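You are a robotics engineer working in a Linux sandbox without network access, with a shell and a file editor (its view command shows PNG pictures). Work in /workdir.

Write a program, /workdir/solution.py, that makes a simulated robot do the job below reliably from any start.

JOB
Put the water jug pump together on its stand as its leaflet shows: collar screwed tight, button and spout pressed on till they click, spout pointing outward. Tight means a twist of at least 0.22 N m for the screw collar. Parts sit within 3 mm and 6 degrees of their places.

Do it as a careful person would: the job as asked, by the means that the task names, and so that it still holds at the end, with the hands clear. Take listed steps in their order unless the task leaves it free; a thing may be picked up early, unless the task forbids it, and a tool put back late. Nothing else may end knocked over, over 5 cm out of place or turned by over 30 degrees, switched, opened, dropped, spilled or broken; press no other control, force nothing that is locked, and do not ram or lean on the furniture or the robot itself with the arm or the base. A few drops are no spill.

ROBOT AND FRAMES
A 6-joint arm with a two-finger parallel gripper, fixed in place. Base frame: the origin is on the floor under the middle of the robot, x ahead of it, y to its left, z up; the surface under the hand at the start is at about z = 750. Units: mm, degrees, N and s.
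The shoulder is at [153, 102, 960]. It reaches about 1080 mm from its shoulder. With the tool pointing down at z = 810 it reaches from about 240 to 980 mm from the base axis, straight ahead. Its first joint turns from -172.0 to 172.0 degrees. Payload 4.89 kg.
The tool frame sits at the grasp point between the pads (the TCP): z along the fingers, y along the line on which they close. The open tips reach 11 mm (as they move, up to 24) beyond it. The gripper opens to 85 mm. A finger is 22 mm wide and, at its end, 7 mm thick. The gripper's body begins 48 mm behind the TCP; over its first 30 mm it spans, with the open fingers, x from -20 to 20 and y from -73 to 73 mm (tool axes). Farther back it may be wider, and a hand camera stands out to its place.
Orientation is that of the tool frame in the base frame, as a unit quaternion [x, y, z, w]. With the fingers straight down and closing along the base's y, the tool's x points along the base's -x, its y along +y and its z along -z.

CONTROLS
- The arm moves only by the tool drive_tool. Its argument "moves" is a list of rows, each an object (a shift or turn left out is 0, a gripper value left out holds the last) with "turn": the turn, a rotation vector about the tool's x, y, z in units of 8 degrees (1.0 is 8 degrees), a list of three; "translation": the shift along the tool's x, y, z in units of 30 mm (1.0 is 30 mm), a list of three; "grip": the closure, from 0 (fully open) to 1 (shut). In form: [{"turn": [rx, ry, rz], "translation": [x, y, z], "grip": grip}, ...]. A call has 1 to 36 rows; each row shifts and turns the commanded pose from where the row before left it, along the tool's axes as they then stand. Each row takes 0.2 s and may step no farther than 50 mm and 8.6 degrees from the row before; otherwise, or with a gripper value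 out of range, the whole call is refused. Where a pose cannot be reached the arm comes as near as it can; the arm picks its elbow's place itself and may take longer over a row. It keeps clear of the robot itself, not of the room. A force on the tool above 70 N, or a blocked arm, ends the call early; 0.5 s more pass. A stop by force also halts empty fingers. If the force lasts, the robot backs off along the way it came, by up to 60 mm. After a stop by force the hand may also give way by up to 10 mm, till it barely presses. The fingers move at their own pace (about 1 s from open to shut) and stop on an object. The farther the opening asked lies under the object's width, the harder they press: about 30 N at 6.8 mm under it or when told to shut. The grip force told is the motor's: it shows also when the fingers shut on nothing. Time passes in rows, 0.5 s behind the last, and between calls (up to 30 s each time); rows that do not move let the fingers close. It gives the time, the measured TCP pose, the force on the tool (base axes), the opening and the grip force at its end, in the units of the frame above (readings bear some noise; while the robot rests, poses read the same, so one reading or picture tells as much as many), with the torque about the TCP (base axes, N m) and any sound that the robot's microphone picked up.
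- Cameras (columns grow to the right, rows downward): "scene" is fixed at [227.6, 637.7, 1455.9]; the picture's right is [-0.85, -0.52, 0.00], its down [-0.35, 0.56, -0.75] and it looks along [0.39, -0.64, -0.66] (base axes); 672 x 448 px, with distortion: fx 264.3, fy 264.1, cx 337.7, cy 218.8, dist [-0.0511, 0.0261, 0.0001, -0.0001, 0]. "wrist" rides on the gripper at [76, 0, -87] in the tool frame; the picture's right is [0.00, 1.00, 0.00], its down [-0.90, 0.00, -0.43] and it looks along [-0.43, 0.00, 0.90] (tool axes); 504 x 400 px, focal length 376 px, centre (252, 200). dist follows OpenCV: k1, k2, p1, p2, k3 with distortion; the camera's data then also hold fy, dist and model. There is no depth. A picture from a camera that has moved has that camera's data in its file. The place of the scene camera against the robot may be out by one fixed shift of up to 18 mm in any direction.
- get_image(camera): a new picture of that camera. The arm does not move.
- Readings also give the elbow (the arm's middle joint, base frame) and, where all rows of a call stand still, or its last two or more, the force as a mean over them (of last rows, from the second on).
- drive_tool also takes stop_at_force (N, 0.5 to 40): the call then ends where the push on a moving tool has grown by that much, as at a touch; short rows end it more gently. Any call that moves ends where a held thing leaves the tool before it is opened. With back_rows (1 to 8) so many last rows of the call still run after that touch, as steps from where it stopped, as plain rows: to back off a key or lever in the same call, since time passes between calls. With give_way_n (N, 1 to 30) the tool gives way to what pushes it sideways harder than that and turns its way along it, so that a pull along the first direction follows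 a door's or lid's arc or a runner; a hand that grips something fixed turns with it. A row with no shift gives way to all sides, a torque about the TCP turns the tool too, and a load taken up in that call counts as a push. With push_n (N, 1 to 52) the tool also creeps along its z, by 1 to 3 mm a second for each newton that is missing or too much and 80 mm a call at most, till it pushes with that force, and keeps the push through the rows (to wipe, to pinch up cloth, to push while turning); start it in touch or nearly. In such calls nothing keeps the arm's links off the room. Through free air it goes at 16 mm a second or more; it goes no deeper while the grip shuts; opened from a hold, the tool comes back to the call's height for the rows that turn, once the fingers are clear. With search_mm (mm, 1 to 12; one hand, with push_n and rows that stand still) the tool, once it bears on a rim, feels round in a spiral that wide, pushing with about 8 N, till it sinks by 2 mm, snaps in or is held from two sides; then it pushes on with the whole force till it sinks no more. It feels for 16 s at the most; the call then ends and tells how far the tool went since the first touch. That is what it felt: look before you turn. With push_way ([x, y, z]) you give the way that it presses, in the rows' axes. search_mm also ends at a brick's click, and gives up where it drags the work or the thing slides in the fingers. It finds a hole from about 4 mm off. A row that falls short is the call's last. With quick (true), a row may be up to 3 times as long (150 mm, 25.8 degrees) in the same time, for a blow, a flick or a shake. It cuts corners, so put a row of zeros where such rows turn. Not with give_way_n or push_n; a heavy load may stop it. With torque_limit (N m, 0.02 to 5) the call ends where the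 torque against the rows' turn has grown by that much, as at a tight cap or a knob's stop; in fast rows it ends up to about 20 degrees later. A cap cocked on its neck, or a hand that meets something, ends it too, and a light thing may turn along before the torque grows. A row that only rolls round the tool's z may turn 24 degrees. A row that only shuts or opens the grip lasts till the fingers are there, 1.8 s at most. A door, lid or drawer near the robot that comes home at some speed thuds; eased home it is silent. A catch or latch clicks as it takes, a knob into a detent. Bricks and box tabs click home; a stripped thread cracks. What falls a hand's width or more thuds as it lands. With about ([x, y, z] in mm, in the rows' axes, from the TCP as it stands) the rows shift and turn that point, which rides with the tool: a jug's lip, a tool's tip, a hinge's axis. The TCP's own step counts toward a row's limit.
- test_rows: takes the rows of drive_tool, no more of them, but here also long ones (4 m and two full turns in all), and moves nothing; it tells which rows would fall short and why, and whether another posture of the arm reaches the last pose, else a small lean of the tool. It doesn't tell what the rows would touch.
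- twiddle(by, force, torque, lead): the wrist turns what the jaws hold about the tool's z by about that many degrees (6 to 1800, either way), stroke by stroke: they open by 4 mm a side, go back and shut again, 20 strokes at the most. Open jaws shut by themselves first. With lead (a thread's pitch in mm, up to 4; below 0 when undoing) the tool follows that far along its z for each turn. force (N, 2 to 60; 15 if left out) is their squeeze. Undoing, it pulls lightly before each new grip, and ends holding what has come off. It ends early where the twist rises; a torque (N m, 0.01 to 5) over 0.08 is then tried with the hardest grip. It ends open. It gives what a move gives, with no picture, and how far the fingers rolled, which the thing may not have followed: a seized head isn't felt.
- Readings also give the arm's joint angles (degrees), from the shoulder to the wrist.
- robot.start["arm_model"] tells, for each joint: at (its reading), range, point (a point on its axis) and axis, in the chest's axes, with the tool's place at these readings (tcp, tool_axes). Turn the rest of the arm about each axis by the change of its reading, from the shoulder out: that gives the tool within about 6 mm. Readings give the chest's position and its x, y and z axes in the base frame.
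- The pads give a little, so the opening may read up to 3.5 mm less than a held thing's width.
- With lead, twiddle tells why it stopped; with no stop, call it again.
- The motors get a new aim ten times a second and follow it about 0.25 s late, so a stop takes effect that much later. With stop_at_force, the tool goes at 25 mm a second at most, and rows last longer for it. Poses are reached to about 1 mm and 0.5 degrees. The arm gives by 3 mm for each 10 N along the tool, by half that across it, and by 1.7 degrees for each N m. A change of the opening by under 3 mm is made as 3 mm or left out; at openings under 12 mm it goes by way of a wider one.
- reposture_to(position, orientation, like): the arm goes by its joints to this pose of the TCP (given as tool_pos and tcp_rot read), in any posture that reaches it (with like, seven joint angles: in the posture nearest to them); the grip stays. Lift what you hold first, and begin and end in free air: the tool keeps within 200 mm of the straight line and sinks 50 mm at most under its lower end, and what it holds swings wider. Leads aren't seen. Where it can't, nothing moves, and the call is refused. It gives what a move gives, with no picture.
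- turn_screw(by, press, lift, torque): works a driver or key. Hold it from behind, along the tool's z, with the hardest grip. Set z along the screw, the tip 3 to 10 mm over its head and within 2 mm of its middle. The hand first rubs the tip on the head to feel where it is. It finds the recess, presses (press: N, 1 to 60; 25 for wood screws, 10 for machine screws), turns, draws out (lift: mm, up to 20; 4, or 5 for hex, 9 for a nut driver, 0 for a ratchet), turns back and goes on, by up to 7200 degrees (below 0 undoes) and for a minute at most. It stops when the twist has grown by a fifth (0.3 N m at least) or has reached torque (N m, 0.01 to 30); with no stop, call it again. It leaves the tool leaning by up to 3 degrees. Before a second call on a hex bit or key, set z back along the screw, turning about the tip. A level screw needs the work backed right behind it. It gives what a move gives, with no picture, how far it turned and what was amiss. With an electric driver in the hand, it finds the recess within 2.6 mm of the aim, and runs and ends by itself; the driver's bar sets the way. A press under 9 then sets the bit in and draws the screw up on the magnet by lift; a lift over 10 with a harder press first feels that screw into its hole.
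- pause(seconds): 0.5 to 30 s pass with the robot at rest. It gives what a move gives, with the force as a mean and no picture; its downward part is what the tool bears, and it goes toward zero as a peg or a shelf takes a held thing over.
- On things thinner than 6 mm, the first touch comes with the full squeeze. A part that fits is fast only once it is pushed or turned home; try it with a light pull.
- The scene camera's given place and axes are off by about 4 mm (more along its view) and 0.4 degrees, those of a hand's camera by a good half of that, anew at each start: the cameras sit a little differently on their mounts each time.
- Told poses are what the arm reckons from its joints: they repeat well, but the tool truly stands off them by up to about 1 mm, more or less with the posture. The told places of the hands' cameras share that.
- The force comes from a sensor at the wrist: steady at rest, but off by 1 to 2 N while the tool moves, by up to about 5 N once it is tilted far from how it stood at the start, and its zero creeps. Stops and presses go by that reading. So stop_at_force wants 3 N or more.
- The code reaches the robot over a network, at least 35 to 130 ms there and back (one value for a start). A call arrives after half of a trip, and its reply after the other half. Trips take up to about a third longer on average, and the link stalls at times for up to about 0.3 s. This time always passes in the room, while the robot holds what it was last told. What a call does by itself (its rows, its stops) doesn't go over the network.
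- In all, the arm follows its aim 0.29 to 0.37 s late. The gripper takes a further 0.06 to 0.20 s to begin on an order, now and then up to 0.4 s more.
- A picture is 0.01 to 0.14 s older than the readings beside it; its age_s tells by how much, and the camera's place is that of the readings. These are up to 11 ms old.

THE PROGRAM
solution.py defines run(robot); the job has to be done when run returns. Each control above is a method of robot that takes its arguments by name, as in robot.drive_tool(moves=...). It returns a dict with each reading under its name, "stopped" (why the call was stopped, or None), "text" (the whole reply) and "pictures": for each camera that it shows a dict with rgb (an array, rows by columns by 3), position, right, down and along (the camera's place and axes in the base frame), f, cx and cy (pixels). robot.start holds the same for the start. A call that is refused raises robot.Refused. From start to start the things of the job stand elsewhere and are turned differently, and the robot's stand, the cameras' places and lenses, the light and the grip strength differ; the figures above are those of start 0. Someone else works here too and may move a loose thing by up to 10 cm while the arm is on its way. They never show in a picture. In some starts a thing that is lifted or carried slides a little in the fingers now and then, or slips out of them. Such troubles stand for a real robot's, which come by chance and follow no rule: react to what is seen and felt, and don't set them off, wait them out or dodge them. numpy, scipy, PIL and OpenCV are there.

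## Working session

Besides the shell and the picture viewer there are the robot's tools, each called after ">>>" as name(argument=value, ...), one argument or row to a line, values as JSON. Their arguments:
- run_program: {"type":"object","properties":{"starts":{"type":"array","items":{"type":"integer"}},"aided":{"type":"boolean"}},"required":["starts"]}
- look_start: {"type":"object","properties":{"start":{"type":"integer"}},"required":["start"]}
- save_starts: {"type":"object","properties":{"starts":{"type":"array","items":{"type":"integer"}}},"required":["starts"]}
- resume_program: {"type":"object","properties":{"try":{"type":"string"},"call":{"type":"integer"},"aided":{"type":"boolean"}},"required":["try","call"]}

Start 0 reads:
clock: 0.0
tool_pos: [555.8, -271.0, 1080.5]
tcp_rot: [0.001, 1.0, -0.001, 0.0]
wrist_force: [0.0, 0.0, 0.0]
ft_torque: [0.0, 0.0, 0.0]
finger_gap: 85.3
gripper_force: 0.1
joint angles: [-42.4, 8.3, 0.0, 90.2, 98.5, 90.1, -42.3]
elbow: [109.8, -35.9, 1381.2]
chest position: [-0.1, -0.0, 960.1]
chest axes: [[1.0, 0.0004, 0.0], [-0.0004, 1.0, 0.0], [0.0, 0.0, 1.0]]
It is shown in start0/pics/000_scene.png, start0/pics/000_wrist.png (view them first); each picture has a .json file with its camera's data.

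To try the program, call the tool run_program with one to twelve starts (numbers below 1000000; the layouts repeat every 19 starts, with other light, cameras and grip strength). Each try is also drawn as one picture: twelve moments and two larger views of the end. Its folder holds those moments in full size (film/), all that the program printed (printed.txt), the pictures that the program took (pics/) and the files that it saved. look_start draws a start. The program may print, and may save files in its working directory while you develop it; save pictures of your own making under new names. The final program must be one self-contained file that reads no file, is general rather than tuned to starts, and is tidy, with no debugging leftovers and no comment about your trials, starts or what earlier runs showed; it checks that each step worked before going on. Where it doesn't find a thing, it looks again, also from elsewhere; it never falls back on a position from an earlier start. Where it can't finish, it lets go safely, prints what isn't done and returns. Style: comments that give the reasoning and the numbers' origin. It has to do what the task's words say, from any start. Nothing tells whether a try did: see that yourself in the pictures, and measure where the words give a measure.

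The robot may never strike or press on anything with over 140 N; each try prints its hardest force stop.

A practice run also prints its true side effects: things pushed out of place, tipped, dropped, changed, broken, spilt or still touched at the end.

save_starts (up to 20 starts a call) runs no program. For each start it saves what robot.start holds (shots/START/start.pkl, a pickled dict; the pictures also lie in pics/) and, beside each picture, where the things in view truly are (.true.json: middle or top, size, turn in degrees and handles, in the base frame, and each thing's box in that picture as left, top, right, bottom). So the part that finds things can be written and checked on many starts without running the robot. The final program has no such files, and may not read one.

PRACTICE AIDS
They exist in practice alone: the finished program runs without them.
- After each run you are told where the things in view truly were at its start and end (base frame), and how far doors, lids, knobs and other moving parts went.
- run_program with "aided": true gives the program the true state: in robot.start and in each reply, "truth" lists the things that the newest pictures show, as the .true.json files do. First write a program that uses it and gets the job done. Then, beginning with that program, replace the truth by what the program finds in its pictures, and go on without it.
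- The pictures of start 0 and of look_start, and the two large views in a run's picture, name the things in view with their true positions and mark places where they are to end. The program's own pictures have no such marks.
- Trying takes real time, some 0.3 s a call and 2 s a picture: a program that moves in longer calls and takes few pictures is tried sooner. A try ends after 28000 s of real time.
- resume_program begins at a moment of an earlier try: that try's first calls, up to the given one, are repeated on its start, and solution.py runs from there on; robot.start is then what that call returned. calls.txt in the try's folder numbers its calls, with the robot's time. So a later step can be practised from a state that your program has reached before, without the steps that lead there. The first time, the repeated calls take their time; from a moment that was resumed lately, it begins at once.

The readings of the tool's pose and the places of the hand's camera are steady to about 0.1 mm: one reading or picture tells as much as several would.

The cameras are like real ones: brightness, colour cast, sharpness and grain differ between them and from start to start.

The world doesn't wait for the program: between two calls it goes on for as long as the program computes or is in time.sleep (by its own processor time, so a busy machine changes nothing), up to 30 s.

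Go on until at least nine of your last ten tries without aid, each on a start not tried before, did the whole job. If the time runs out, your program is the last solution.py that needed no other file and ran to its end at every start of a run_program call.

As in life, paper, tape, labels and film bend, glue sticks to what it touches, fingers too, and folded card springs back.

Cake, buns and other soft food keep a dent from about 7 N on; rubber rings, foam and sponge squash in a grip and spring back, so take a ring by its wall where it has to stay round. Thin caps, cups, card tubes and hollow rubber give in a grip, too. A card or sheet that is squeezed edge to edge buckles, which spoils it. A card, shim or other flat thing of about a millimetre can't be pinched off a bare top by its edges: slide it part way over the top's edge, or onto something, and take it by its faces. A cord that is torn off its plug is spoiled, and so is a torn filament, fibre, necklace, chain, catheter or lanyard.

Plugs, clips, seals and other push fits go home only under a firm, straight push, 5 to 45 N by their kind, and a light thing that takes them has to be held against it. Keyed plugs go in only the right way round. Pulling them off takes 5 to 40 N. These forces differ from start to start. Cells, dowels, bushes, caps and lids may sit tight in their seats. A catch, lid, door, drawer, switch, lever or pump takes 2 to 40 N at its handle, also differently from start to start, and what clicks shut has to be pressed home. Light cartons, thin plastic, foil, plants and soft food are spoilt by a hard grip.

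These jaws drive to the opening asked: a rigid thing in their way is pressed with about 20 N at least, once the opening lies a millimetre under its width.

```bash
cd /workdir; ls -laR . | head -50; cat start0/pics/*.json; nproc; free -g; python3 -c "import cv2, numpy, scipy; print(cv2.__version__, numpy.__version__, scipy.__version__)"
```

```text
.:
total 16
drwxr-xr-x  4 agent agent 4096 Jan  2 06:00 .
drwxr-xr-x 22 root  root  4096 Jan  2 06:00 ..
drwxr-xr-x  2 agent agent 4096 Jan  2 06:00 pics
drwxr-xr-x  3 agent agent 4096 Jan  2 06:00 start0

./pics:
total 8
drwxr-xr-x 2 agent agent 4096 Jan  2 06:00 .
drwxr-xr-x 4 agent agent 4096 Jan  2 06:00 ..

./start0:
total 12
drwxr-xr-x 3 agent agent 4096 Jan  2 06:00 .
drwxr-xr-x 4 agent agent 4096 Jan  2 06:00 ..
drwxr-xr-x 2 agent agent 4096 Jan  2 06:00 pics

./start0/pics:
total 712
drwxr-xr-x 2 agent agent   4096 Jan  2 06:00 .
drwxr-xr-x 3 agent agent   4096 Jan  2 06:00 ..
-rw-r--r-- 1 agent agent    274 Jan  1  1970 000_scene.json
-rw-r--r-- 1 agent agent 411671 Jan  1  1970 000_scene.png
-rw-r--r-- 1 agent agent    195 Jan  1  1970 000_wrist.json
-rw-r--r-- 1 agent agent 297292 Jan  1  1970 000_wrist.png
{"position": [227.6, 637.7, 1455.9], "right": [-0.8525, -0.5227, 0.0], "down": [-0.3464, 0.5649, -0.749], "along": [0.3915, -0.6385, -0.6626], "f": 264.3, "cx": 337.7, "cy": 218.8, "fy": 264.1, "dist": [-0.0511, 0.0261, 0.0001, -0.0001, 0], "model": "radial", "age_s": 0.03}{"position": [478.7, -271.0, 1167.0], "right": [0.0024, 1.0, -0.0006], "down": [0.9025, -0.0019, 0.4308], "along": [0.4308, -0.0016, -0.9025], "f": 375.6, "cx": 252.0, "cy": 200.0, "age_s": 0.02}2
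               total        used        free      shared  buff/cache   available
Mem:               3           0           3           0           0           3
Swap:              0           0           0
4.12.0 2.3.5 1.16.1
```

View /workdir/start0/pics/000_scene.png

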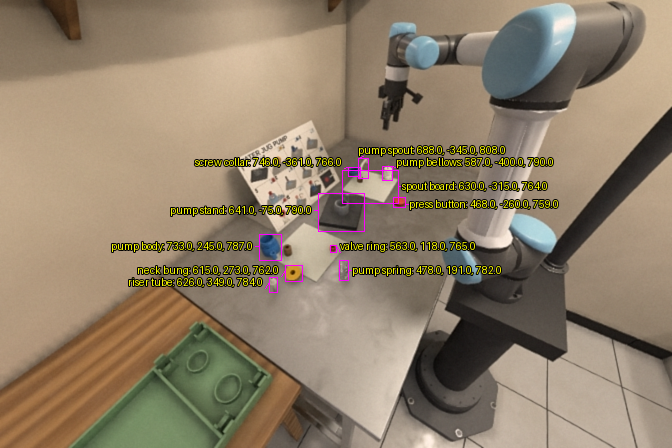

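View /workdir/start0/pics/000_wrist.png

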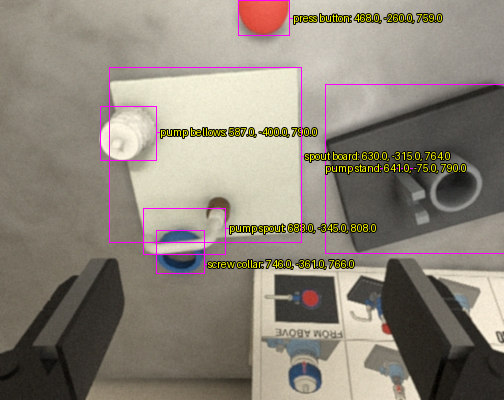

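>>> save_starts(
  starts=[0,1,2,3,4,5,6,7,8,9,10,11,12,13,14,15,16,17,18],
)

```text
shots/0: start.pkl, pics/000_scene.true.json, pics/000_wrist.true.json
shots/1: start.pkl, pics/000_scene.true.json, pics/000_wrist.true.json
shots/2: start.pkl, pics/000_scene.true.json, pics/000_wrist.true.json
shots/3: start.pkl, pics/000_scene.true.json, pics/000_wrist.true.json
shots/4: start.pkl, pics/000_scene.true.json, pics/000_wrist.true.json
shots/5: start.pkl, pics/000_scene.true.json, pics/000_wrist.true.json
shots/6: start.pkl, pics/000_scene.true.json, pics/000_wrist.true.json
shots/7: start.pkl, pics/000_scene.true.json, pics/000_wrist.true.json
shots/8: start.pkl, pics/000_scene.true.json, pics/000_wrist.true.json
shots/9: start.pkl, pics/000_scene.true.json, pics/000_wrist.true.json
shots/10: start.pkl, pics/000_scene.true.json, pics/000_wrist.true.json
shots/11: start.pkl, pics/000_scene.true.json, pics/000_wrist.true.json
shots/12: start.pkl, pics/000_scene.true.json, pics/000_wrist.true.json
shots/13: start.pkl, pics/000_scene.true.json, pics/000_wrist.true.json
shots/14: start.pkl, pics/000_scene.true.json, pics/000_wrist.true.json
shots/15: start.pkl, pics/000_scene.true.json, pics/000_wrist.true.json
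shots/16: start.pkl, pics/000_scene.true.json, pics/000_wrist.true.json
shots/17: start.pkl, pics/000_scene.true.json, pics/000_wrist.true.json
shots/18: start.pkl, pics/000_scene.true.json, pics/000_wrist.true.json
```

>>> look_start(
  start=1,
)

```text
clock: 0.0
tool_pos: [530.1, 182.4, 1028.0]
tcp_rot: [0.0, 1.0, 0.0, 0.0]
wrist_force: [0.0, 0.0, 0.0]
ft_torque: [0.0, 0.0, 0.0]
finger_gap: 85.1
gripper_force: 0.1
joint angles: [5.8, 1.5, 0.0, 105.5, 107.0, 90.0, 5.8]
elbow: [71.1, 8.2, 1385.0]
chest position: [0.1, -0.1, 960.1]
chest axes: [[1.0, 0.0, 0.0], [0.0, 1.0, 0.0], [0.0, 0.0, 1.0]]
pictures: runs/002_start1/pics/000_scene.png, runs/002_start1/pics/000_wrist.png
```

```bash
cd /workdir; ls -R shots/0 runs; cat shots/0/pics/000_scene.true.json; echo; cat shots/0/pics/000_wrist.true.json; python3 -c "
import pickle
d=pickle.load(open('shots/0/start.pkl','rb'))
for k,v in d.items():
    if k=='pictures':
        for c,p in v.items(): print(c,{kk:(vv if kk!='rgb' else vv.shape) for kk,vv in p.items()})
    else: print(k,':',v)
"
```

```text
runs:
002_start1

runs/002_start1:
pics

runs/002_start1/pics:
000_scene.json
000_scene.png
000_wrist.json
000_wrist.png

shots/0:
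pics
start.pkl

shots/0/pics:
000_scene.json
000_scene.png
000_scene.true.json
000_wrist.json
000_wrist.png
000_wrist.true.json
{"time_s": 0.0, "things": [{"name": "pump stand", "centre": [641.0, -75.0, 790.0], "size": [190.0, 150.0, 80.0], "yaw": -71.0, "tilt": 0, "foot_top_z": [750.0, 830.0], "box": [318, 193, 364, 231]}, {"name": "neck bung", "centre": [615.0, 273.0, 762.0], "size": [53.0, 53.0, 16.0], "yaw": 123.0, "tilt": 16, "foot_top_z": [745.0, 780.0], "box": [285, 265, 302, 281]}, {"name": "pump body", "centre": [733.0, 245.0, 787.0], "size": [106.0, 64.0, 57.0], "yaw": 148.0, "tilt": 10, "foot_top_z": [748.0, 826.0], "box": [259, 234, 281, 260]}, {"name": "riser tube", "centre": [626.0, 349.0, 784.0], "size": [22.0, 22.0, 68.0], "yaw": -124.0, "tilt": 0, "foot_top_z": [750.0, 818.0], "box": [269, 277, 277, 292]}, {"name": "valve ring", "centre": [563.0, 118.0, 765.0], "size": [22.0, 22.0, 14.0], "yaw": -31.0, "tilt": 0, "foot_top_z": [758.0, 772.0], "box": [330, 245, 336, 252]}, {"name": "pump spring", "centre": [478.0, 191.0, 782.0], "size": [30.0, 30.0, 65.0], "yaw": -27.0, "tilt": 0, "foot_top_z": [750.0, 815.0], "box": [339, 260, 348, 280]}, {"name": "pump bellows", "centre": [587.0, -400.0, 790.0], "size": [49.0, 49.0, 64.0], "yaw": 161.0, "tilt": 0, "foot_top_z": [758.0, 822.0], "box": [382, 166, 392, 180]}, {"name": "screw collar", "centre": [746.0, -361.0, 766.0], "size": [59.0, 59.0, 20.0], "yaw": -79.0, "tilt": 12, "foot_top_z": [749.0, 782.0], "box": [348, 167, 360, 176]}, {"name": "press button", "centre": [468.0, -260.0, 759.0], "size": [49.0, 49.0, 19.0], "yaw": -175.0, "tilt": 0, "foot_top_z": [750.0, 769.0], "box": [393, 197, 405, 207]}, {"name": "pump spout", "centre": [688.0, -345.0, 808.0], "size": [84.0, 18.0, 87.0], "yaw": -85.0, "tilt": 2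, "foot_top_z": [763.0, 854.0], "box": [358, 158, 368, 178]}, {"name": "spout board", "centre": [630.0, -315.0, 764.0], "size": [200.0, 200.0, 28.0], "yaw": -85.0, "tilt": 0, "foot_top_z": [750.0, 778.0], "box": [342, 170, 398, 203]}]}
{"time_s": 0.0, "things": [{"name": "pump stand", "centre": [641.0, -75.0, 790.0], "size": [190.0, 150.0, 80.0], "yaw": -71.0, "tilt": 0, "foot_top_z": [750.0, 830.0], "box": [325, 84, 504, 253]}, {"name": "neck bung", "centre": [615.0, 273.0, 762.0], "size": [53.0, 53.0, 16.0], "yaw": 123.0, "tilt": 16, "foot_top_z": [745.0, 780.0]}, {"name": "pump body", "centre": [733.0, 245.0, 787.0], "size": [106.0, 64.0, 57.0], "yaw": 148.0, "tilt": 10, "foot_top_z": [748.0, 826.0]}, {"name": "riser tube", "centre": [626.0, 349.0, 784.0], "size": [22.0, 22.0, 68.0], "yaw": -124.0, "tilt": 0, "foot_top_z": [750.0, 818.0]}, {"name": "valve ring", "centre": [563.0, 118.0, 765.0], "size": [22.0, 22.0, 14.0], "yaw": -31.0, "tilt": 0, "foot_top_z": [758.0, 772.0]}, {"name": "pump spring", "centre": [478.0, 191.0, 782.0], "size": [30.0, 30.0, 65.0], "yaw": -27.0, "tilt": 0, "foot_top_z": [750.0, 815.0]}, {"name": "pump bellows", "centre": [587.0, -400.0, 790.0], "size": [49.0, 49.0, 64.0], "yaw": 161.0, "tilt": 0, "foot_top_z": [758.0, 822.0], "box": [100, 106, 156, 160]}, {"name": "screw collar", "centre": [746.0, -361.0, 766.0], "size": [59.0, 59.0, 20.0], "yaw": -79.0, "tilt": 12, "foot_top_z": [749.0, 782.0], "box": [156, 230, 204, 273]}, {"name": "press button", "centre": [468.0, -260.0, 759.0], "size": [49.0, 49.0, 19.0], "yaw": -175.0, "tilt": 0, "foot_top_z": [750.0, 769.0], "box": [238, 0, 289, 35]}, {"name": "pump spout", "centre": [688.0, -345.0, 808.0], "size": [84.0, 18.0, 87.0], "yaw": -85.0, "tilt": 2, "foot_top_z": [763.0, 854.0], "box": [143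, 208, 225, 254]}, {"name": "spout board", "centre": [630.0, -315.0, 764.0], "size": [200.0, 200.0, 28.0], "yaw": -85.0, "tilt": 0, "foot_top_z": [750.0, 778.0], "box": [109, 67, 301, 242]}]}stopped : None
text : clock: 0.0
tool_pos: [555.8, -271.0, 1080.5]
tcp_rot: [0.001, 1.0, -0.001, 0.0]
wrist_force: [0.0, 0.0, 0.0]
ft_torque: [0.0, 0.0, 0.0]
finger_gap: 85.3
gripper_force: 0.1
joint angles: [-42.4, 8.3, 0.0, 90.2, 98.5, 90.1, -42.3]
elbow: [109.8, -35.9, 1381.2]
chest position: [-0.1, -0.0, 960.1]
chest axes: [[1.0, 0.0004, 0.0], [-0.0004, 1.0, 0.0], [0.0, 0.0, 1.0]]
clock : 0.0
tool_pos : [555.8, -271.0, 1080.5]
tcp_rot : [0.001, 1.0, -0.001, 0.0]
wrist_force : [0.0, 0.0, 0.0]
ft_torque : [0.0, 0.0, 0.0]
finger_gap : 85.3
gripper_force : 0.1
joint angles : [-42.4, 8.3, 0.0, 90.2, 98.5, 90.1, -42.3]
elbow : [109.8, -35.9, 1381.2]
chest position : [-0.1, -0.0, 960.1]
chest axes : [[1.0, 0.0004, 0.0], [-0.0004, 1.0, 0.0], [0.0, 0.0, 1.0]]
scene {'position': array([ 227.6,  637.7, 1455.9]), 'right': array([-0.8525, -0.5227,  0.    ]), 'down': array([-0.3464,  0.5649, -0.749 ]), 'along': array([ 0.3915, -0.6385, -0.6626]), 'f': 264.3, 'cx': 337.7, 'cy': 218.8, 'fy': 264.1, 'dist': array([-0.0511,  0.0261,  0.0001, -0.0001,  0.    ]), 'model': 'radial', 'age_s': 0.03, 'rgb': (448, 672, 3)}
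wrist {'position': array([ 478.7, -271. , 1167. ]), 'right': array([ 2.4e-03,  1.0e+00, -6.0e-04]), 'down': array([ 0.9025, -0.0019,  0.4308]), 'along': array([ 0.4308, -0.0016, -0.9025]), 'f': 375.6, 'cx': 252.0, 'cy': 200.0, 'age_s': 0.02, 'rgb': (400, 504, 3)}
arm_model : {'at': [-42.38, 8.27, 0.0, 90.22, 98.51, 90.05, -42.26], 'range': [[-170.0, 170.0], [-95.0, 112.0], [0.0, 0.0], [2.0, 164.0], [-66.0, 273.0], [-170.0, 170.0], [-175.0, 175.0]], 'point': [[60.0, 0.0, 0.0], [153.0, 101.9, 0.0], [153.0, 101.9, 0.0], [109.9, -36.1, 420.6], [396.3, -297.4, 362.7], [481.9, -203.5, 362.7], [555.7, -271.0, 262.7]], 'axis': [[0.0, 0.0, 1.0], [0.674, 0.7387, 0.0], [0.0, 0.0, 0.0], [0.674, 0.7387, 0.0], [-0.674, -0.7387, 0.0], [-0.7387, 0.674, -0.0003], [-0.0004, -0.0009, -1.0]], 'slides': [False, False, False, False, False, False, False], 'tcp': [555.7, -271.1, 120.6], 'tool_axes': [[-1.0, 0.002, 0.0004], [0.002, 1.0, -0.0009], [-0.0004, -0.0009, -1.0]]}
```

View /workdir/runs/002_start1/pics/000_scene.png

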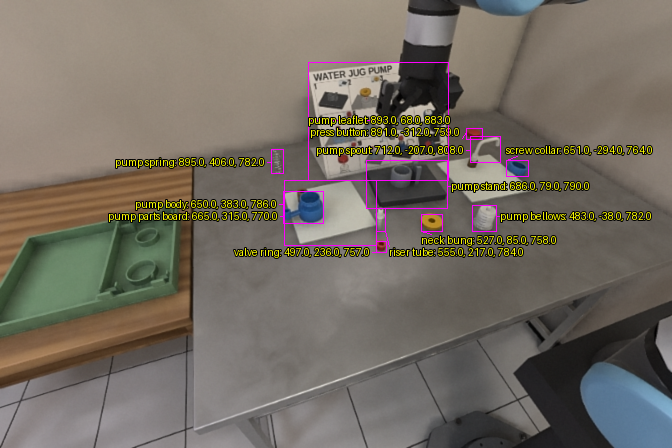

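View /workdir/runs/002_start1/pics/000_wrist.png

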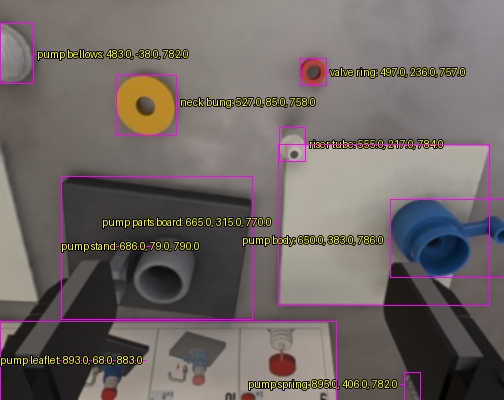

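```bash
cd /workdir; cat > tab.py <<'E'
import json,glob,pickle
import numpy as np
by={}
for s in range(19):
    th={}
    for c in ('scene','wrist'):
        for t in json.load(open(f'shots/{s}/pics/000_{c}.true.json'))['things']:
            th.setdefault(t['name'],t)
    for n,t in th.items(): by.setdefault(n,[]).append((s,t))
    d=pickle.load(open(f'shots/{s}/start.pkl','rb'))
    print(s,d['tool_pos'],d['tcp_rot'],d['chest position'],d['pictures']['scene']['position'],d['pictures']['scene']['f'],d['pictures']['wrist']['f'],d['pictures']['wrist']['rgb'].shape, d['pictures']['wrist'].get('dist'))
for n,l in by.items():
    print(n)
    for s,t in l: print('  ',s,t['centre'],t['size'],t['yaw'],t['tilt'],t['foot_top_z'],{k:v for k,v in t.items() if k not in('name','centre','size','yaw','tilt','foot_top_z','box')} or '')
E
python3 tab.py
```

```text
0 [555.8, -271.0, 1080.5] [0.001, 1.0, -0.001, 0.0] [-0.1, -0.0, 960.1] [ 227.6  637.7 1455.9] 264.3 375.6 (400, 504, 3) None
1 [530.1, 182.4, 1028.0] [0.0, 1.0, 0.0, 0.0] [0.1, -0.1, 960.1] [  63.3  495.6 1295.5] 312.6 375.6 (400, 504, 3) None
2 [560.3, -16.4, 1057.1] [0.0, 1.0, 0.0, 0.0] [-0.3, -0.3, 960.0] [ 229.  -488.3 1296.3] 336.3 375.6 (400, 504, 3) None
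3 [420.7, 242.5, 1004.3] [0.001, 1.0, -0.001, -0.001] [-0.1, 0.2, 960.1] [  66.1  495.1 1299.4] 292.5 375.6 (400, 504, 3) None
4 [563.8, 159.8, 1049.6] [0.0, 1.0, 0.0, -0.001] [0.2, -0.0, 959.8] [  57.4  484.4 1460.2] 348.1 375.6 (400, 504, 3) None
5 [373.3, -344.5, 1051.9] [0.0, 1.0, -0.001, 0.0] [-0.2, 0.1, 960.0] [ 226.3  634.8 1298.8] 342.5 375.6 (400, 504, 3) None
6 [472.7, -83.7, 1057.4] [-0.002, 1.0, -0.001, 0.0] [0.1, -0.1, 960.1] [ 231.2  493.6 1454.4] 273.1 375.6 (400, 504, 3) None
7 [559.9, 19.2, 1071.6] [0.0, 1.0, 0.001, 0.0] [-0.1, 0.1, 960.0] [ 221.8  491.  1451.8] 250.1 375.6 (400, 504, 3) None
8 [560.4, -7.7, 1102.6] [0.0, 1.0, 0.0, 0.001] [-0.1, 0.1, 960.0] [ 222.1  487.5 1454.2] 346.7 375.6 (400, 504, 3) None
9 [416.2, -128.2, 1094.7] [-0.001, 1.0, 0.0, 0.0] [-0.0, -0.0, 960.0] [ 228.9  491.4 1454. ] 285.5 375.6 (400, 504, 3) None
10 [62.7, 562.1, 1061.2] [0.0, 1.0, 0.0, 0.0] [0.1, -0.0, 959.9] [ 396.6  498.  1449.9] 276.5 375.6 (400, 504, 3) None
11 [597.9, -4.4, 1100.9] [-0.001, 1.0, 0.0, 0.001] [0.2, -0.1, 960.1] [ 409.1 -491.4 1294. ] 245.4 375.6 (400, 504, 3) None
12 [564.7, -48.9, 1067.9] [0.0, 1.0, 0.0, 0.0] [0.2, 0.0, 960.0] [  60.2 -488.8 1456.9] 354.2 375.6 (400, 504, 3) None
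13 [495.9, 219.1, 1103.8] [0.0, 1.0, 0.0, 0.0] [0.0, 0.1, 960.0] [ 234.1  642.5 1298. ] 307.4 375.6 (400, 504, 3) None
14 [335.5, 322.1, 1054.9] [0.0, 1.0, 0.0, 0.001] [0.0, 0.0, 960.1] [ 407.   640.9 1453.3] 268.0 375.6 (400, 504, 3) None
15 [516.0, 337.0, 1029.6] [-0.001, 1.0, 0.0, 0.0] [-0.2, 0.1, 959.8] [  61.9  494.7 1294.5] 296.1 375.6 (400, 504, 3) None
16 [543.0, 138.2, 1077.7] [-0.001, 1.0, 0.0, 0.0] [0.2, 0.1, 960.0] [  65.4 -495.6 1458. ] 293.3 375.6 (400, 504, 3) None
17 [552.3, -295.9, 1069.3] [0.0, 1.0, 0.0, 0.0] [-0.1, 0.2, 960.2] [ 411.9  639.6 1457.7] 303.2 375.6 (400, 504, 3) None
18 [513.7, 276.6, 1093.7] [0.0, 1.0, 0.0, 0.001] [-0.1, 0.0, 960.1] [  64.8  638.8 1303.9] 276.5 375.6 (400, 504, 3) None
pump stand
   0 [641.0, -75.0, 790.0] [190.0, 150.0, 80.0] -71.0 0 [750.0, 830.0] 
   1 [686.0, 79.0, 790.0] [190.0, 150.0, 80.0] -98.0 0 [750.0, 830.0] 
   2 [700.0, -170.0, 790.0] [190.0, 150.0, 80.0] -95.0 0 [750.0, 830.0] 
   3 [650.0, 76.0, 790.0] [190.0, 150.0, 80.0] -87.0 0 [750.0, 830.0] 
   4 [694.0, -215.0, 790.0] [190.0, 150.0, 80.0] -88.0 0 [750.0, 830.0] 
   5 [675.0, 45.0, 790.0] [190.0, 150.0, 80.0] -90.0 0 [750.0, 830.0] 
   6 [742.0, 71.0, 790.0] [190.0, 150.0, 80.0] -103.0 0 [750.0, 830.0] 
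   7 [731.0, 333.0, 790.0] [190.0, 150.0, 80.0] -37.0 0 [750.0, 830.0] 
   8 [631.0, -27.0, 790.0] [190.0, 150.0, 80.0] -96.0 0 [750.0, 830.0] 
   9 [778.0, -16.0, 790.0] [190.0, 150.0, 80.0] -99.0 0 [750.0, 830.0] 
   10 [552.0, 544.0, 790.0] [190.0, 150.0, 80.0] -45.0 0 [750.0, 830.0] 
   11 [646.0, -25.0, 790.0] [190.0, 150.0, 80.0] -97.0 0 [750.0, 830.0] 
   12 [625.0, -5.0, 790.0] [190.0, 150.0, 80.0] -90.0 0 [750.0, 830.0] 
   13 [613.0, 83.0, 790.0] [190.0, 150.0, 80.0] -84.0 0 [750.0, 830.0] 
   14 [652.0, 84.0, 790.0] [190.0, 150.0, 80.0] -96.0 0 [750.0, 830.0] 
   15 [702.0, 122.0, 790.0] [190.0, 150.0, 80.0] -98.0 0 [750.0, 830.0] 
   16 [629.0, -81.0, 790.0] [190.0, 150.0, 80.0] -92.0 0 [750.0, 830.0] 
   17 [725.0, -5.0, 790.0] [190.0, 150.0, 80.0] -90.0 0 [750.0, 830.0] 
   18 [606.0, 75.0, 790.0] [190.0, 150.0, 80.0] -92.0 0 [750.0, 830.0] 
neck bung
   0 [615.0, 273.0, 762.0] [53.0, 53.0, 16.0] 123.0 16 [745.0, 780.0] 
   1 [527.0, 85.0, 758.0] [53.0, 53.0, 16.0] 107.0 0 [750.0, 766.0] 
   2 [537.0, -13.0, 758.0] [53.0, 53.0, 16.0] -179.0 0 [750.0, 766.0] 
   3 [510.0, 392.0, 764.0] [53.0, 53.0, 16.0] -143.0 25 [742.0, 787.0] 
   4 [736.0, 156.0, 758.0] [53.0, 53.0, 16.0] -77.0 0 [750.0, 766.0] 
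   5 [718.0, 422.0, 758.0] [53.0, 53.0, 16.0] 91.0 0 [750.0, 766.0] 
   6 [747.0, 303.0, 766.0] [53.0, 53.0, 16.0] -78.0 0 [758.0, 774.0] 
   7 [503.0, 253.0, 758.0] [53.0, 53.0, 16.0] 140.0 0 [750.0, 766.0] 
   8 [420.0, 189.0, 758.0] [53.0, 53.0, 16.0] 9.0 0 [750.0, 766.0] 
   9 [939.0, 424.0, 758.0] [53.0, 53.0, 16.0] 114.0 0 [750.0, 766.0] 
   10 [317.0, 908.0, 758.0] [53.0, 53.0, 16.0] 145.0 0 [750.0, 766.0] 
   11 [631.0, 379.0, 758.0] [53.0, 53.0, 16.0] 140.0 0 [750.0, 766.0] 
   12 [626.0, 328.0, 763.0] [53.0, 53.0, 16.0] 72.0 16 [746.0, 779.0] 
   13 [499.0, 400.0, 764.0] [53.0, 53.0, 16.0] 93.0 22 [746.0, 782.0] 
   14 [683.0, 525.0, 758.0] [53.0, 53.0, 16.0] 90.0 0 [750.0, 766.0] 
   15 [811.0, 492.0, 758.0] [53.0, 53.0, 16.0] 49.0 0 [750.0, 766.0] 
   16 [461.0, 75.0, 758.0] [53.0, 53.0, 16.0] 88.0 0 [750.0, 766.0] 
   17 [757.0, 180.0, 766.0] [53.0, 53.0, 16.0] 14.0 0 [758.0, 774.0] 
   18 [741.0, 451.0, 758.0] [53.0, 53.0, 16.0] 156.0 0 [750.0, 766.0] 
pump body
   0 [733.0, 245.0, 787.0] [106.0, 64.0, 57.0] 148.0 10 [748.0, 826.0] 
   1 [650.0, 383.0, 786.0] [106.0, 64.0, 57.0] 101.0 0 [758.0, 815.0] 
   2 [612.0, 182.0, 780.0] [106.0, 64.0, 57.0] 160.0 10 [742.0, 819.0] 
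   3 [478.0, 281.0, 778.0] [106.0, 64.0, 57.0] 7.0 0 [750.0, 807.0] 
   4 [529.0, 9.0, 781.0] [106.0, 64.0, 57.0] -129.0 9 [744.0, 819.0] 
   5 [557.0, 233.0, 786.0] [106.0, 64.0, 57.0] -174.0 0 [758.0, 815.0] 
   6 [644.0, 314.0, 786.0] [106.0, 64.0, 57.0] -72.0 0 [758.0, 815.0] 
   7 [401.0, 464.0, 783.0] [106.0, 64.0, 57.0] -61.0 9 [749.0, 818.0] 
   8 [662.0, 171.0, 786.0] [106.0, 64.0, 57.0] 62.0 0 [758.0, 815.0] 
   9 [580.0, 246.0, 778.0] [106.0, 64.0, 57.0] -114.0 0 [750.0, 807.0] 
   10 [375.0, 605.0, 786.0] [106.0, 64.0, 57.0] 135.0 0 [758.0, 815.0] 
   11 [474.0, 29.0, 778.0] [106.0, 64.0, 57.0] -145.0 0 [750.0, 807.0] 
   12 [445.0, -102.0, 778.0] [106.0, 64.0, 57.0] 133.0 0 [750.0, 807.0] 
   13 [557.0, 257.0, 786.0] [106.0, 64.0, 57.0] -6.0 0 [758.0, 815.0] 
   14 [568.0, 265.0, 786.0] [106.0, 64.0, 57.0] 96.0 0 [758.0, 815.0] 
   15 [531.0, 311.0, 781.0] [106.0, 64.0, 57.0] 145.0 10 [741.0, 820.0] 
   16 [469.0, -49.0, 778.0] [106.0, 64.0, 57.0] 23.0 0 [750.0, 807.0] 
   17 [602.0, 318.0, 783.0] [106.0, 64.0, 57.0] -139.0 8 [749.0, 818.0] 
   18 [669.0, 328.0, 786.0] [106.0, 64.0, 57.0] -5.0 0 [758.0, 815.0] 
riser tube
   0 [626.0, 349.0, 784.0] [22.0, 22.0, 68.0] -124.0 0 [750.0, 818.0] 
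   1 [555.0, 217.0, 784.0] [22.0, 22.0, 68.0] 100.0 0 [750.0, 818.0] 
   2 [824.0, 207.0, 784.0] [22.0, 22.0, 68.0] -16.0 0 [750.0, 818.0] 
   3 [812.0, 358.0, 784.0] [22.0, 22.0, 68.0] -99.0 0 [750.0, 818.0] 
   4 [678.0, -30.0, 792.0] [22.0, 22.0, 68.0] 106.0 0 [758.0, 826.0] 
   5 [558.0, 134.0, 784.0] [22.0, 22.0, 68.0] 167.0 0 [750.0, 818.0] 
   6 [873.0, 476.0, 784.0] [22.0, 22.0, 68.0] -48.0 0 [750.0, 818.0] 
   7 [493.0, 666.0, 784.0] [22.0, 22.0, 68.0] 103.0 0 [750.0, 818.0] 
   8 [664.0, 301.0, 792.0] [22.0, 22.0, 68.0] 39.0 0 [758.0, 826.0] 
   9 [644.0, -6.0, 784.0] [22.0, 22.0, 68.0] 39.0 0 [750.0, 818.0] 
   10 [457.0, 942.0, 784.0] [22.0, 22.0, 68.0] -26.0 0 [750.0, 818.0] 
   11 [546.0, 207.0, 792.0] [22.0, 22.0, 68.0] 146.0 0 [758.0, 826.0] 
   12 [626.0, 400.0, 784.0] [22.0, 22.0, 68.0] 10.0 0 [750.0, 818.0] 
   13 [577.0, 493.0, 784.0] [22.0, 22.0, 68.0] -96.0 0 [750.0, 818.0] 
   14 [438.0, 277.0, 784.0] [22.0, 22.0, 68.0] 75.0 0 [750.0, 818.0] 
   15 [733.0, 563.0, 784.0] [22.0, 22.0, 68.0] 142.0 0 [750.0, 818.0] 
   16 [702.0, 50.0, 792.0] [22.0, 22.0, 68.0] -141.0 0 [758.0, 826.0] 
   17 [788.0, 291.0, 792.0] [22.0, 22.0, 68.0] -143.0 0 [758.0, 826.0] 
   18 [366.0, 259.0, 784.0] [22.0, 22.0, 68.0] 101.0 0 [750.0, 818.0] 
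valve ring
   0 [563.0, 118.0, 765.0] [22.0, 22.0, 14.0] -31.0 0 [758.0, 772.0] 
   1 [497.0, 236.0, 757.0] [22.0, 22.0, 14.0] 24.0 0 [750.0, 764.0] 
   2 [746.0, 155.0, 765.0] [22.0, 22.0, 14.0] -24.0 0 [758.0, 772.0] 
   3 [660.0, 280.0, 765.0] [22.0, 22.0, 14.0] 14.0 0 [758.0, 772.0] 
   4 [920.0, 41.0, 757.0] [22.0, 22.0, 14.0] -105.0 0 [750.0, 764.0] 
   5 [799.0, 284.0, 757.0] [22.0, 22.0, 14.0] -2.0 0 [750.0, 764.0] 
   6 [757.0, 219.0, 765.0] [22.0, 22.0, 14.0] -38.0 0 [758.0, 772.0] 
   7 [414.0, 573.0, 757.0] [22.0, 22.0, 14.0] 60.0 0 [750.0, 764.0] 
   8 [549.0, 337.0, 757.0] [22.0, 22.0, 14.0] 65.0 0 [750.0, 764.0] 
   9 [872.0, 244.0, 762.0] [22.0, 22.0, 14.0] 78.0 34 [748.0, 775.0] 
   10 [363.0, 781.0, 765.0] [22.0, 22.0, 14.0] -2.0 0 [758.0, 772.0] 
   11 [778.0, 268.0, 757.0] [22.0, 22.0, 14.0] -103.0 0 [750.0, 764.0] 
   12 [733.0, 40.0, 757.0] [22.0, 22.0, 14.0] 3.0 0 [750.0, 764.0] 
   13 [404.0, 232.0, 757.0] [22.0, 22.0, 14.0] -40.0 0 [750.0, 764.0] 
   14 [780.0, 328.0, 757.0] [22.0, 22.0, 14.0] 76.0 0 [750.0, 764.0] 
   15 [629.0, 540.0, 757.0] [22.0, 22.0, 14.0] -17.0 0 [750.0, 764.0] 
   16 [613.0, 333.0, 757.0] [22.0, 22.0, 14.0] -54.0 0 [750.0, 764.0] 
   17 [737.0, 343.0, 757.0] [22.0, 22.0, 14.0] 35.0 0 [750.0, 764.0] 
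   18 [525.0, 223.0, 761.0] [22.0, 22.0, 14.0] 98.0 29 [749.0, 773.0] 
pump spring
   0 [478.0, 191.0, 782.0] [30.0, 30.0, 65.0] -27.0 0 [750.0, 815.0] 
   1 [895.0, 406.0, 782.0] [30.0, 30.0, 65.0] 128.0 0 [750.0, 815.0] 
   2 [821.0, 39.0, 790.0] [30.0, 30.0, 65.0] -46.0 0 [758.0, 823.0] 
   3 [497.0, 65.0, 782.0] [30.0, 30.0, 65.0] -138.0 0 [750.0, 815.0] 
   4 [508.0, -131.0, 782.0] [30.0, 30.0, 65.0] -60.0 0 [750.0, 815.0] 
   5 [887.0, 325.0, 782.0] [30.0, 30.0, 65.0] 142.0 0 [750.0, 815.0] 
   6 [937.0, 366.0, 782.0] [30.0, 30.0, 65.0] 39.0 0 [750.0, 815.0] 
   7 [548.0, 523.0, 790.0] [30.0, 30.0, 65.0] -59.0 0 [758.0, 823.0] 
   8 [514.0, 32.0, 782.0] [30.0, 30.0, 65.0] -11.0 0 [750.0, 815.0] 
   9 [569.0, 96.0, 782.0] [30.0, 30.0, 65.0] -178.0 0 [750.0, 815.0] 
   10 [664.0, 476.0, 782.0] [30.0, 30.0, 65.0] 125.0 0 [750.0, 815.0] 
   11 [660.0, 216.0, 790.0] [30.0, 30.0, 65.0] -165.0 0 [758.0, 823.0] 
   12 [474.0, 49.0, 782.0] [30.0, 30.0, 65.0] 61.0 0 [750.0, 815.0] 
   13 [715.0, 496.0, 782.0] [30.0, 30.0, 65.0] -104.0 0 [750.0, 815.0] 
   14 [497.0, 161.0, 782.0] [30.0, 30.0, 65.0] -57.0 0 [750.0, 815.0] 
   15 [664.0, 404.0, 790.0] [30.0, 30.0, 65.0] 47.0 0 [758.0, 823.0] 
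   16 [712.0, 228.0, 790.0] [30.0, 30.0, 65.0] 136.0 0 [758.0, 823.0] 
   17 [565.0, 151.0, 782.0] [30.0, 30.0, 65.0] 68.0 0 [750.0, 815.0] 
   18 [729.0, 147.0, 782.0] [30.0, 30.0, 65.0] 75.0 0 [750.0, 815.0] 
pump bellows
   0 [587.0, -400.0, 790.0] [49.0, 49.0, 64.0] 161.0 0 [758.0, 822.0] 
   1 [483.0, -38.0, 782.0] [49.0, 49.0, 64.0] 11.0 0 [750.0, 814.0] 
   2 [678.0, -424.0, 790.0] [49.0, 49.0, 64.0] -154.0 0 [758.0, 822.0] 
   3 [466.0, 142.0, 782.0] [49.0, 49.0, 64.0] 23.0 0 [750.0, 814.0] 
   4 [548.0, -225.0, 782.0] [49.0, 49.0, 64.0] 7.0 0 [750.0, 814.0] 
   5 [585.0, -285.0, 790.0] [49.0, 49.0, 64.0] -16.0 0 [758.0, 822.0] 
   6 [815.0, -124.0, 790.0] [49.0, 49.0, 64.0] -19.0 0 [758.0, 822.0] 
   7 [815.0, 75.0, 790.0] [49.0, 49.0, 64.0] -155.0 0 [758.0, 822.0] 
   8 [672.0, -199.0, 790.0] [49.0, 49.0, 64.0] 85.0 0 [758.0, 822.0] 
   9 [909.0, -255.0, 772.0] [49.0, 49.0, 64.0] -92.0 96 [740.0, 803.0] 
   10 [554.0, 249.0, 782.0] [49.0, 49.0, 64.0] 150.0 0 [750.0, 814.0] 
   11 [631.0, -203.0, 790.0] [49.0, 49.0, 64.0] 160.0 0 [758.0, 822.0] 
   12 [612.0, -166.0, 790.0] [49.0, 49.0, 64.0] 102.0 0 [758.0, 822.0] 
   13 [632.0, -324.0, 782.0] [49.0, 49.0, 64.0] 56.0 0 [750.0, 814.0] 
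   14 [531.0, -226.0, 790.0] [49.0, 49.0, 64.0] -80.0 0 [758.0, 822.0] 
   15 [617.0, -60.0, 790.0] [49.0, 49.0, 64.0] 36.0 0 [758.0, 822.0] 
   16 [673.0, -506.0, 782.0] [49.0, 49.0, 64.0] -142.0 0 [750.0, 814.0] 
   17 [676.0, -358.0, 790.0] [49.0, 49.0, 64.0] 2.0 0 [758.0, 822.0] 
   18 [757.0, -66.0, 782.0] [49.0, 49.0, 64.0] 107.0 68 [743.0, 820.0] 
screw collar
   0 [746.0, -361.0, 766.0] [59.0, 59.0, 20.0] -79.0 12 [749.0, 782.0] 
   1 [651.0, -294.0, 764.0] [59.0, 59.0, 20.0] 93.0 9 [750.0, 779.0] 
   2 [544.0, -425.0, 760.0] [59.0, 59.0, 20.0] -173.0 0 [750.0, 770.0] 
   3 [529.0, -267.0, 765.0] [59.0, 59.0, 20.0] -29.0 11 [749.0, 782.0] 
   4 [571.0, -661.0, 760.0] [59.0, 59.0, 20.0] 96.0 0 [750.0, 770.0] 
   5 [541.0, -33.0, 760.0] [59.0, 59.0, 20.0] -117.0 0 [750.0, 770.0] 
   6 [681.0, -149.0, 768.0] [59.0, 59.0, 20.0] -2.0 0 [758.0, 778.0] 
   7 [744.0, 116.0, 764.0] [59.0, 59.0, 20.0] -55.0 9 [748.0, 780.0] 
   8 [462.0, -265.0, 760.0] [59.0, 59.0, 20.0] 167.0 0 [750.0, 770.0] 
   9 [527.0, -184.0, 760.0] [59.0, 59.0, 20.0] 169.0 0 [750.0, 770.0] 
   10 [659.0, 278.0, 768.0] [59.0, 59.0, 20.0] 69.0 16 [747.0, 788.0] 
   11 [524.0, -194.0, 765.0] [59.0, 59.0, 20.0] -55.0 10 [748.0, 782.0] 
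   12 [448.0, -233.0, 760.0] [59.0, 59.0, 20.0] -1.0 0 [750.0, 770.0] 
   13 [585.0, -73.0, 768.0] [59.0, 59.0, 20.0] -164.0 0 [758.0, 778.0] 
   14 [419.0, -186.0, 760.0] [59.0, 59.0, 20.0] 152.0 0 [750.0, 770.0] 
   15 [842.0, -134.0, 760.0] [59.0, 59.0, 20.0] -91.0 0 [750.0, 770.0] 
   16 [491.0, -224.0, 764.0] [59.0, 59.0, 20.0] -129.0 9 [748.0, 780.0] 
   17 [665.0, -178.0, 765.0] [59.0, 59.0, 20.0] -21.0 11 [748.0, 783.0] 
   18 [607.0, -211.0, 768.0] [59.0, 59.0, 20.0] -65.0 0 [758.0, 778.0] 
press button
   0 [468.0, -260.0, 759.0] [49.0, 49.0, 19.0] -175.0 0 [750.0, 769.0] 
   1 [891.0, -312.0, 759.0] [49.0, 49.0, 19.0] -65.0 0 [750.0, 769.0] 
   2 [674.0, -514.0, 767.0] [49.0, 49.0, 19.0] -15.0 0 [758.0, 777.0] 
   3 [440.0, -76.0, 759.0] [49.0, 49.0, 19.0] 62.0 0 [750.0, 769.0] 
   4 [527.0, -455.0, 759.0] [49.0, 49.0, 19.0] -165.0 0 [750.0, 769.0] 
   5 [851.0, -281.0, 759.0] [49.0, 49.0, 19.0] 166.0 0 [750.0, 769.0] 
   6 [545.0, -190.0, 759.0] [49.0, 49.0, 19.0] 25.0 0 [750.0, 769.0] 
   7 [604.0, 236.0, 759.0] [49.0, 49.0, 19.0] -146.0 0 [750.0, 769.0] 
   8 [616.0, -325.0, 767.0] [49.0, 49.0, 19.0] 73.0 0 [758.0, 777.0] 
   9 [701.0, -272.0, 767.0] [49.0, 49.0, 19.0] 10.0 0 [758.0, 777.0] 
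   10 [749.0, 228.0, 767.0] [49.0, 49.0, 19.0] 109.0 19 [747.0, 787.0] 
   11 [545.0, -465.0, 759.0] [49.0, 49.0, 19.0] -152.0 0 [750.0, 769.0] 
   12 [530.0, -346.0, 767.0] [49.0, 49.0, 19.0] 128.0 0 [758.0, 777.0] 
   13 [479.0, -193.0, 759.0] [49.0, 49.0, 19.0] -89.0 0 [750.0, 769.0] 
   14 [458.0, -87.0, 759.0] [49.0, 49.0, 19.0] -167.0 0 [750.0, 769.0] 
   15 [621.0, -170.0, 767.0] [49.0, 49.0, 19.0] 85.0 0 [758.0, 777.0] 
   16 [693.0, -256.0, 767.0] [49.0, 49.0, 19.0] 69.0 0 [758.0, 777.0] 
   17 [555.0, -334.0, 759.0] [49.0, 49.0, 19.0] 145.0 0 [750.0, 769.0] 
   18 [467.0, -330.0, 759.0] [49.0, 49.0, 19.0] 38.0 0 [750.0, 769.0] 
pump spout
   0 [688.0, -345.0, 808.0] [84.0, 18.0, 87.0] -85.0 2 [763.0, 854.0] 
   1 [712.0, -207.0, 808.0] [84.0, 18.0, 87.0] -93.0 2 [763.0, 854.0] 
   2 [770.0, -449.0, 808.0] [84.0, 18.0, 87.0] -90.0 2 [763.0, 854.0] 
   3 [676.0, -211.0, 808.0] [84.0, 18.0, 87.0] -92.0 2 [763.0, 854.0] 
   4 [738.0, -470.0, 808.0] [84.0, 18.0, 87.0] -88.0 2 [763.0, 854.0] 
   5 [735.0, -282.0, 808.0] [84.0, 18.0, 87.0] -95.0 2 [763.0, 854.0] 
   6 [772.0, -216.0, 808.0] [84.0, 18.0, 87.0] -90.0 2 [763.0, 854.0] 
   7 [961.0, 149.0, 808.0] [84.0, 18.0, 87.0] -40.0 2 [763.0, 854.0] 
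   8 [691.0, -314.0, 808.0] [84.0, 18.0, 87.0] -93.0 2 [763.0, 854.0] 
   9 [810.0, -298.0, 808.0] [84.0, 18.0, 87.0] -91.0 2 [763.0, 854.0] 
   10 [792.0, 368.0, 808.0] [84.0, 18.0, 87.0] -45.0 2 [763.0, 854.0] 
   11 [696.0, -297.0, 808.0] [84.0, 18.0, 87.0] -92.0 2 [763.0, 854.0] 
   12 [679.0, -291.0, 808.0] [84.0, 18.0, 87.0] -91.0 2 [763.0, 854.0] 
   13 [670.0, -199.0, 808.0] [84.0, 18.0, 87.0] -90.0 2 [763.0, 854.0] 
   14 [670.0, -199.0, 808.0] [84.0, 18.0, 87.0] -90.0 2 [763.0, 854.0] 
   15 [698.0, -133.0, 808.0] [84.0, 18.0, 87.0] -90.0 2 [763.0, 854.0] 
   16 [670.0, -349.0, 808.0] [84.0, 18.0, 87.0] -90.0 2 [763.0, 854.0] 
   17 [783.0, -325.0, 808.0] [84.0, 18.0, 87.0] -90.0 2 [763.0, 854.0] 
   18 [670.0, -199.0, 808.0] [84.0, 18.0, 87.0] -90.0 2 [763.0, 854.0] 
spout board
   0 [630.0, -315.0, 764.0] [200.0, 200.0, 28.0] -85.0 0 [750.0, 778.0] 
   5 [683.0, -243.0, 764.0] [200.0, 200.0, 28.0] -95.0 0 [750.0, 778.0] 
   6 [717.0, -181.0, 764.0] [200.0, 200.0, 28.0] -90.0 0 [750.0, 778.0] 
   8 [637.0, -277.0, 764.0] [200.0, 200.0, 28.0] -93.0 0 [750.0, 778.0] 
   11 [642.0, -261.0, 764.0] [200.0, 200.0, 28.0] -92.0 0 [750.0, 778.0] 
   12 [624.0, -255.0, 764.0] [200.0, 200.0, 28.0] -91.0 0 [750.0, 778.0] 
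   17 [727.0, -291.0, 764.0] [200.0, 200.0, 28.0] -90.0 0 [750.0, 778.0] 
pump parts board
   1 [665.0, 315.0, 770.0] [200.0, 200.0, 40.0] -90.0 0 [750.0, 790.0] 
   2 [724.0, 75.0, 770.0] [200.0, 200.0, 40.0] -91.0 0 [750.0, 790.0] 
   3 [615.0, 315.0, 770.0] [200.0, 200.0, 40.0] -90.0 0 [750.0, 790.0] 
   4 [665.0, 15.0, 770.0] [200.0, 200.0, 40.0] -90.0 0 [750.0, 790.0] 
   8 [629.0, 204.0, 770.0] [200.0, 200.0, 40.0] -89.0 0 [750.0, 790.0] 
   11 [606.0, 205.0, 770.0] [200.0, 200.0, 40.0] -89.0 0 [750.0, 790.0] 
   12 [615.0, 215.0, 770.0] [200.0, 200.0, 40.0] -90.0 0 [750.0, 790.0] 
   13 [604.0, 307.0, 770.0] [200.0, 200.0, 40.0] -91.0 0 [750.0, 790.0] 
   14 [615.0, 315.0, 770.0] [200.0, 200.0, 40.0] -90.0 0 [750.0, 790.0] 
   15 [665.0, 365.0, 770.0] [200.0, 200.0, 40.0] -90.0 0 [750.0, 790.0] 
   16 [624.0, 142.0, 770.0] [200.0, 200.0, 40.0] -86.0 0 [750.0, 790.0] 
   18 [629.0, 309.0, 770.0] [200.0, 200.0, 40.0] -87.0 0 [750.0, 790.0] 
pump leaflet
   1 [893.0, 68.0, 883.0] [420.0, 193.0, 265.0] -90.0 0 [750.0, 1015.0] 
   8 [878.0, 3.0, 883.0] [420.0, 193.0, 265.0] -91.0 0 [750.0, 1015.0] 
   11 [878.0, -22.0, 883.0] [420.0, 193.0, 265.0] -90.0 0 [750.0, 1015.0] 
   12 [870.0, -10.0, 883.0] [420.0, 193.0, 265.0] -88.0 0 [750.0, 1015.0] 
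   16 [848.0, -69.0, 883.0] [420.0, 193.0, 265.0] -92.0 0 [750.0, 1015.0] 
```

```bash
cd /workdir; mkdir -p dev; cat > dev/base.py <<'E'
import numpy as np, cv2, pickle
from scipy.spatial.transform import Rotation as Rot

DOWN = np.array([[-1.,0,0],[0,1,0],[0,0,-1]])
CAM_P = np.array([76.,0,-87])
CAM_R = np.array([[0,1,0],[-0.9025,0,-0.4308],[-0.4308,0,0.9025]]).T  # columns right, down, along in tool

def rz(a): return Rot.from_euler('z',a,degrees=True).as_matrix()
def ry(a): return Rot.from_euler('y',a,degrees=True).as_matrix()
def rx(a): return Rot.from_euler('x',a,degrees=True).as_matrix()

class Arm:
    def __init__(s, robot):
        s.r = robot; s.last = robot.start; s.grip = None
    @property
    def p(s): return np.array(s.last['tool_pos'],float)
    @property
    def R(s): return Rot.from_quat(s.last['tcp_rot']).as_matrix()
    def rows(s,p,R,step=45,turn=8,p0=None,R0=None):
        p0 = s.p if p0 is None else p0; R0 = s.R if R0 is None else R0
        rv = Rot.from_matrix(R0.T@R).as_rotvec(degrees=True)
        n = max(1,int(np.ceil(max(np.linalg.norm(p-p0)/step,np.linalg.norm(rv)/turn))))
        out=[]; Rc=R0
        for i in range(n):
            out.append({'translation':list(map(float,Rc.T@(p-p0)/n/30)),'turn':list(map(float,rv/n/8))})
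            Rc = Rc@Rot.from_rotvec(rv/n,degrees=True).as_matrix()
        return out
    def go(s,p,R=None,grip=None,step=45,turn=8,**kw):
        p=np.array(p,float); R = s.R if R is None else R
        rows=s.rows(p,R,step,turn)
        if grip is not None: rows[0]['grip']=grip
        for i in range(0,len(rows),36):
            s.last=s.r.drive_tool(moves=rows[i:i+36],**kw)
            if s.last['stopped']: print('stopped',s.last['stopped']); break
        return s.last
    def look(s,cam='wrist'):
        r=s.r.get_image(camera=cam)
        return r['pictures'][cam]
    def campose(s,target,dist,yaw,pitch):
        """camera looks at target from dist; yaw heading; pitch below the horizon"""
        R = rz(yaw)@ry(-(64.48-pitch))@DOWN
        along=R@CAM_R[:,2]
        c=np.array(target)-along*dist
        return c-R@CAM_P,R
E
cat > dev/p1.py <<'E'
def run(robot):
    a=Arm(robot)
    print(robot.start['text']); print(robot.start.keys())
    L=np.array([893,68,883.])
    r=a.go([500,68,1100],DOWN)
    print(r['text']); print(r.keys(), r['pictures'].keys() if 'pictures' in r else None)
    p,R=a.campose(L,400,0,25); print(p); a.go(p,R); a.look()
    for dy in (140,0,-140):
        for dz in (60,-55):
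            p,R=a.campose(L+[dz*0.4,dy,dz],230,0,25); r=a.go(p,R); print(p,r['tool_pos'],r['stopped']); a.look()
E
cat dev/base.py dev/p1.py > solution.py
```

```text
(no output)
```

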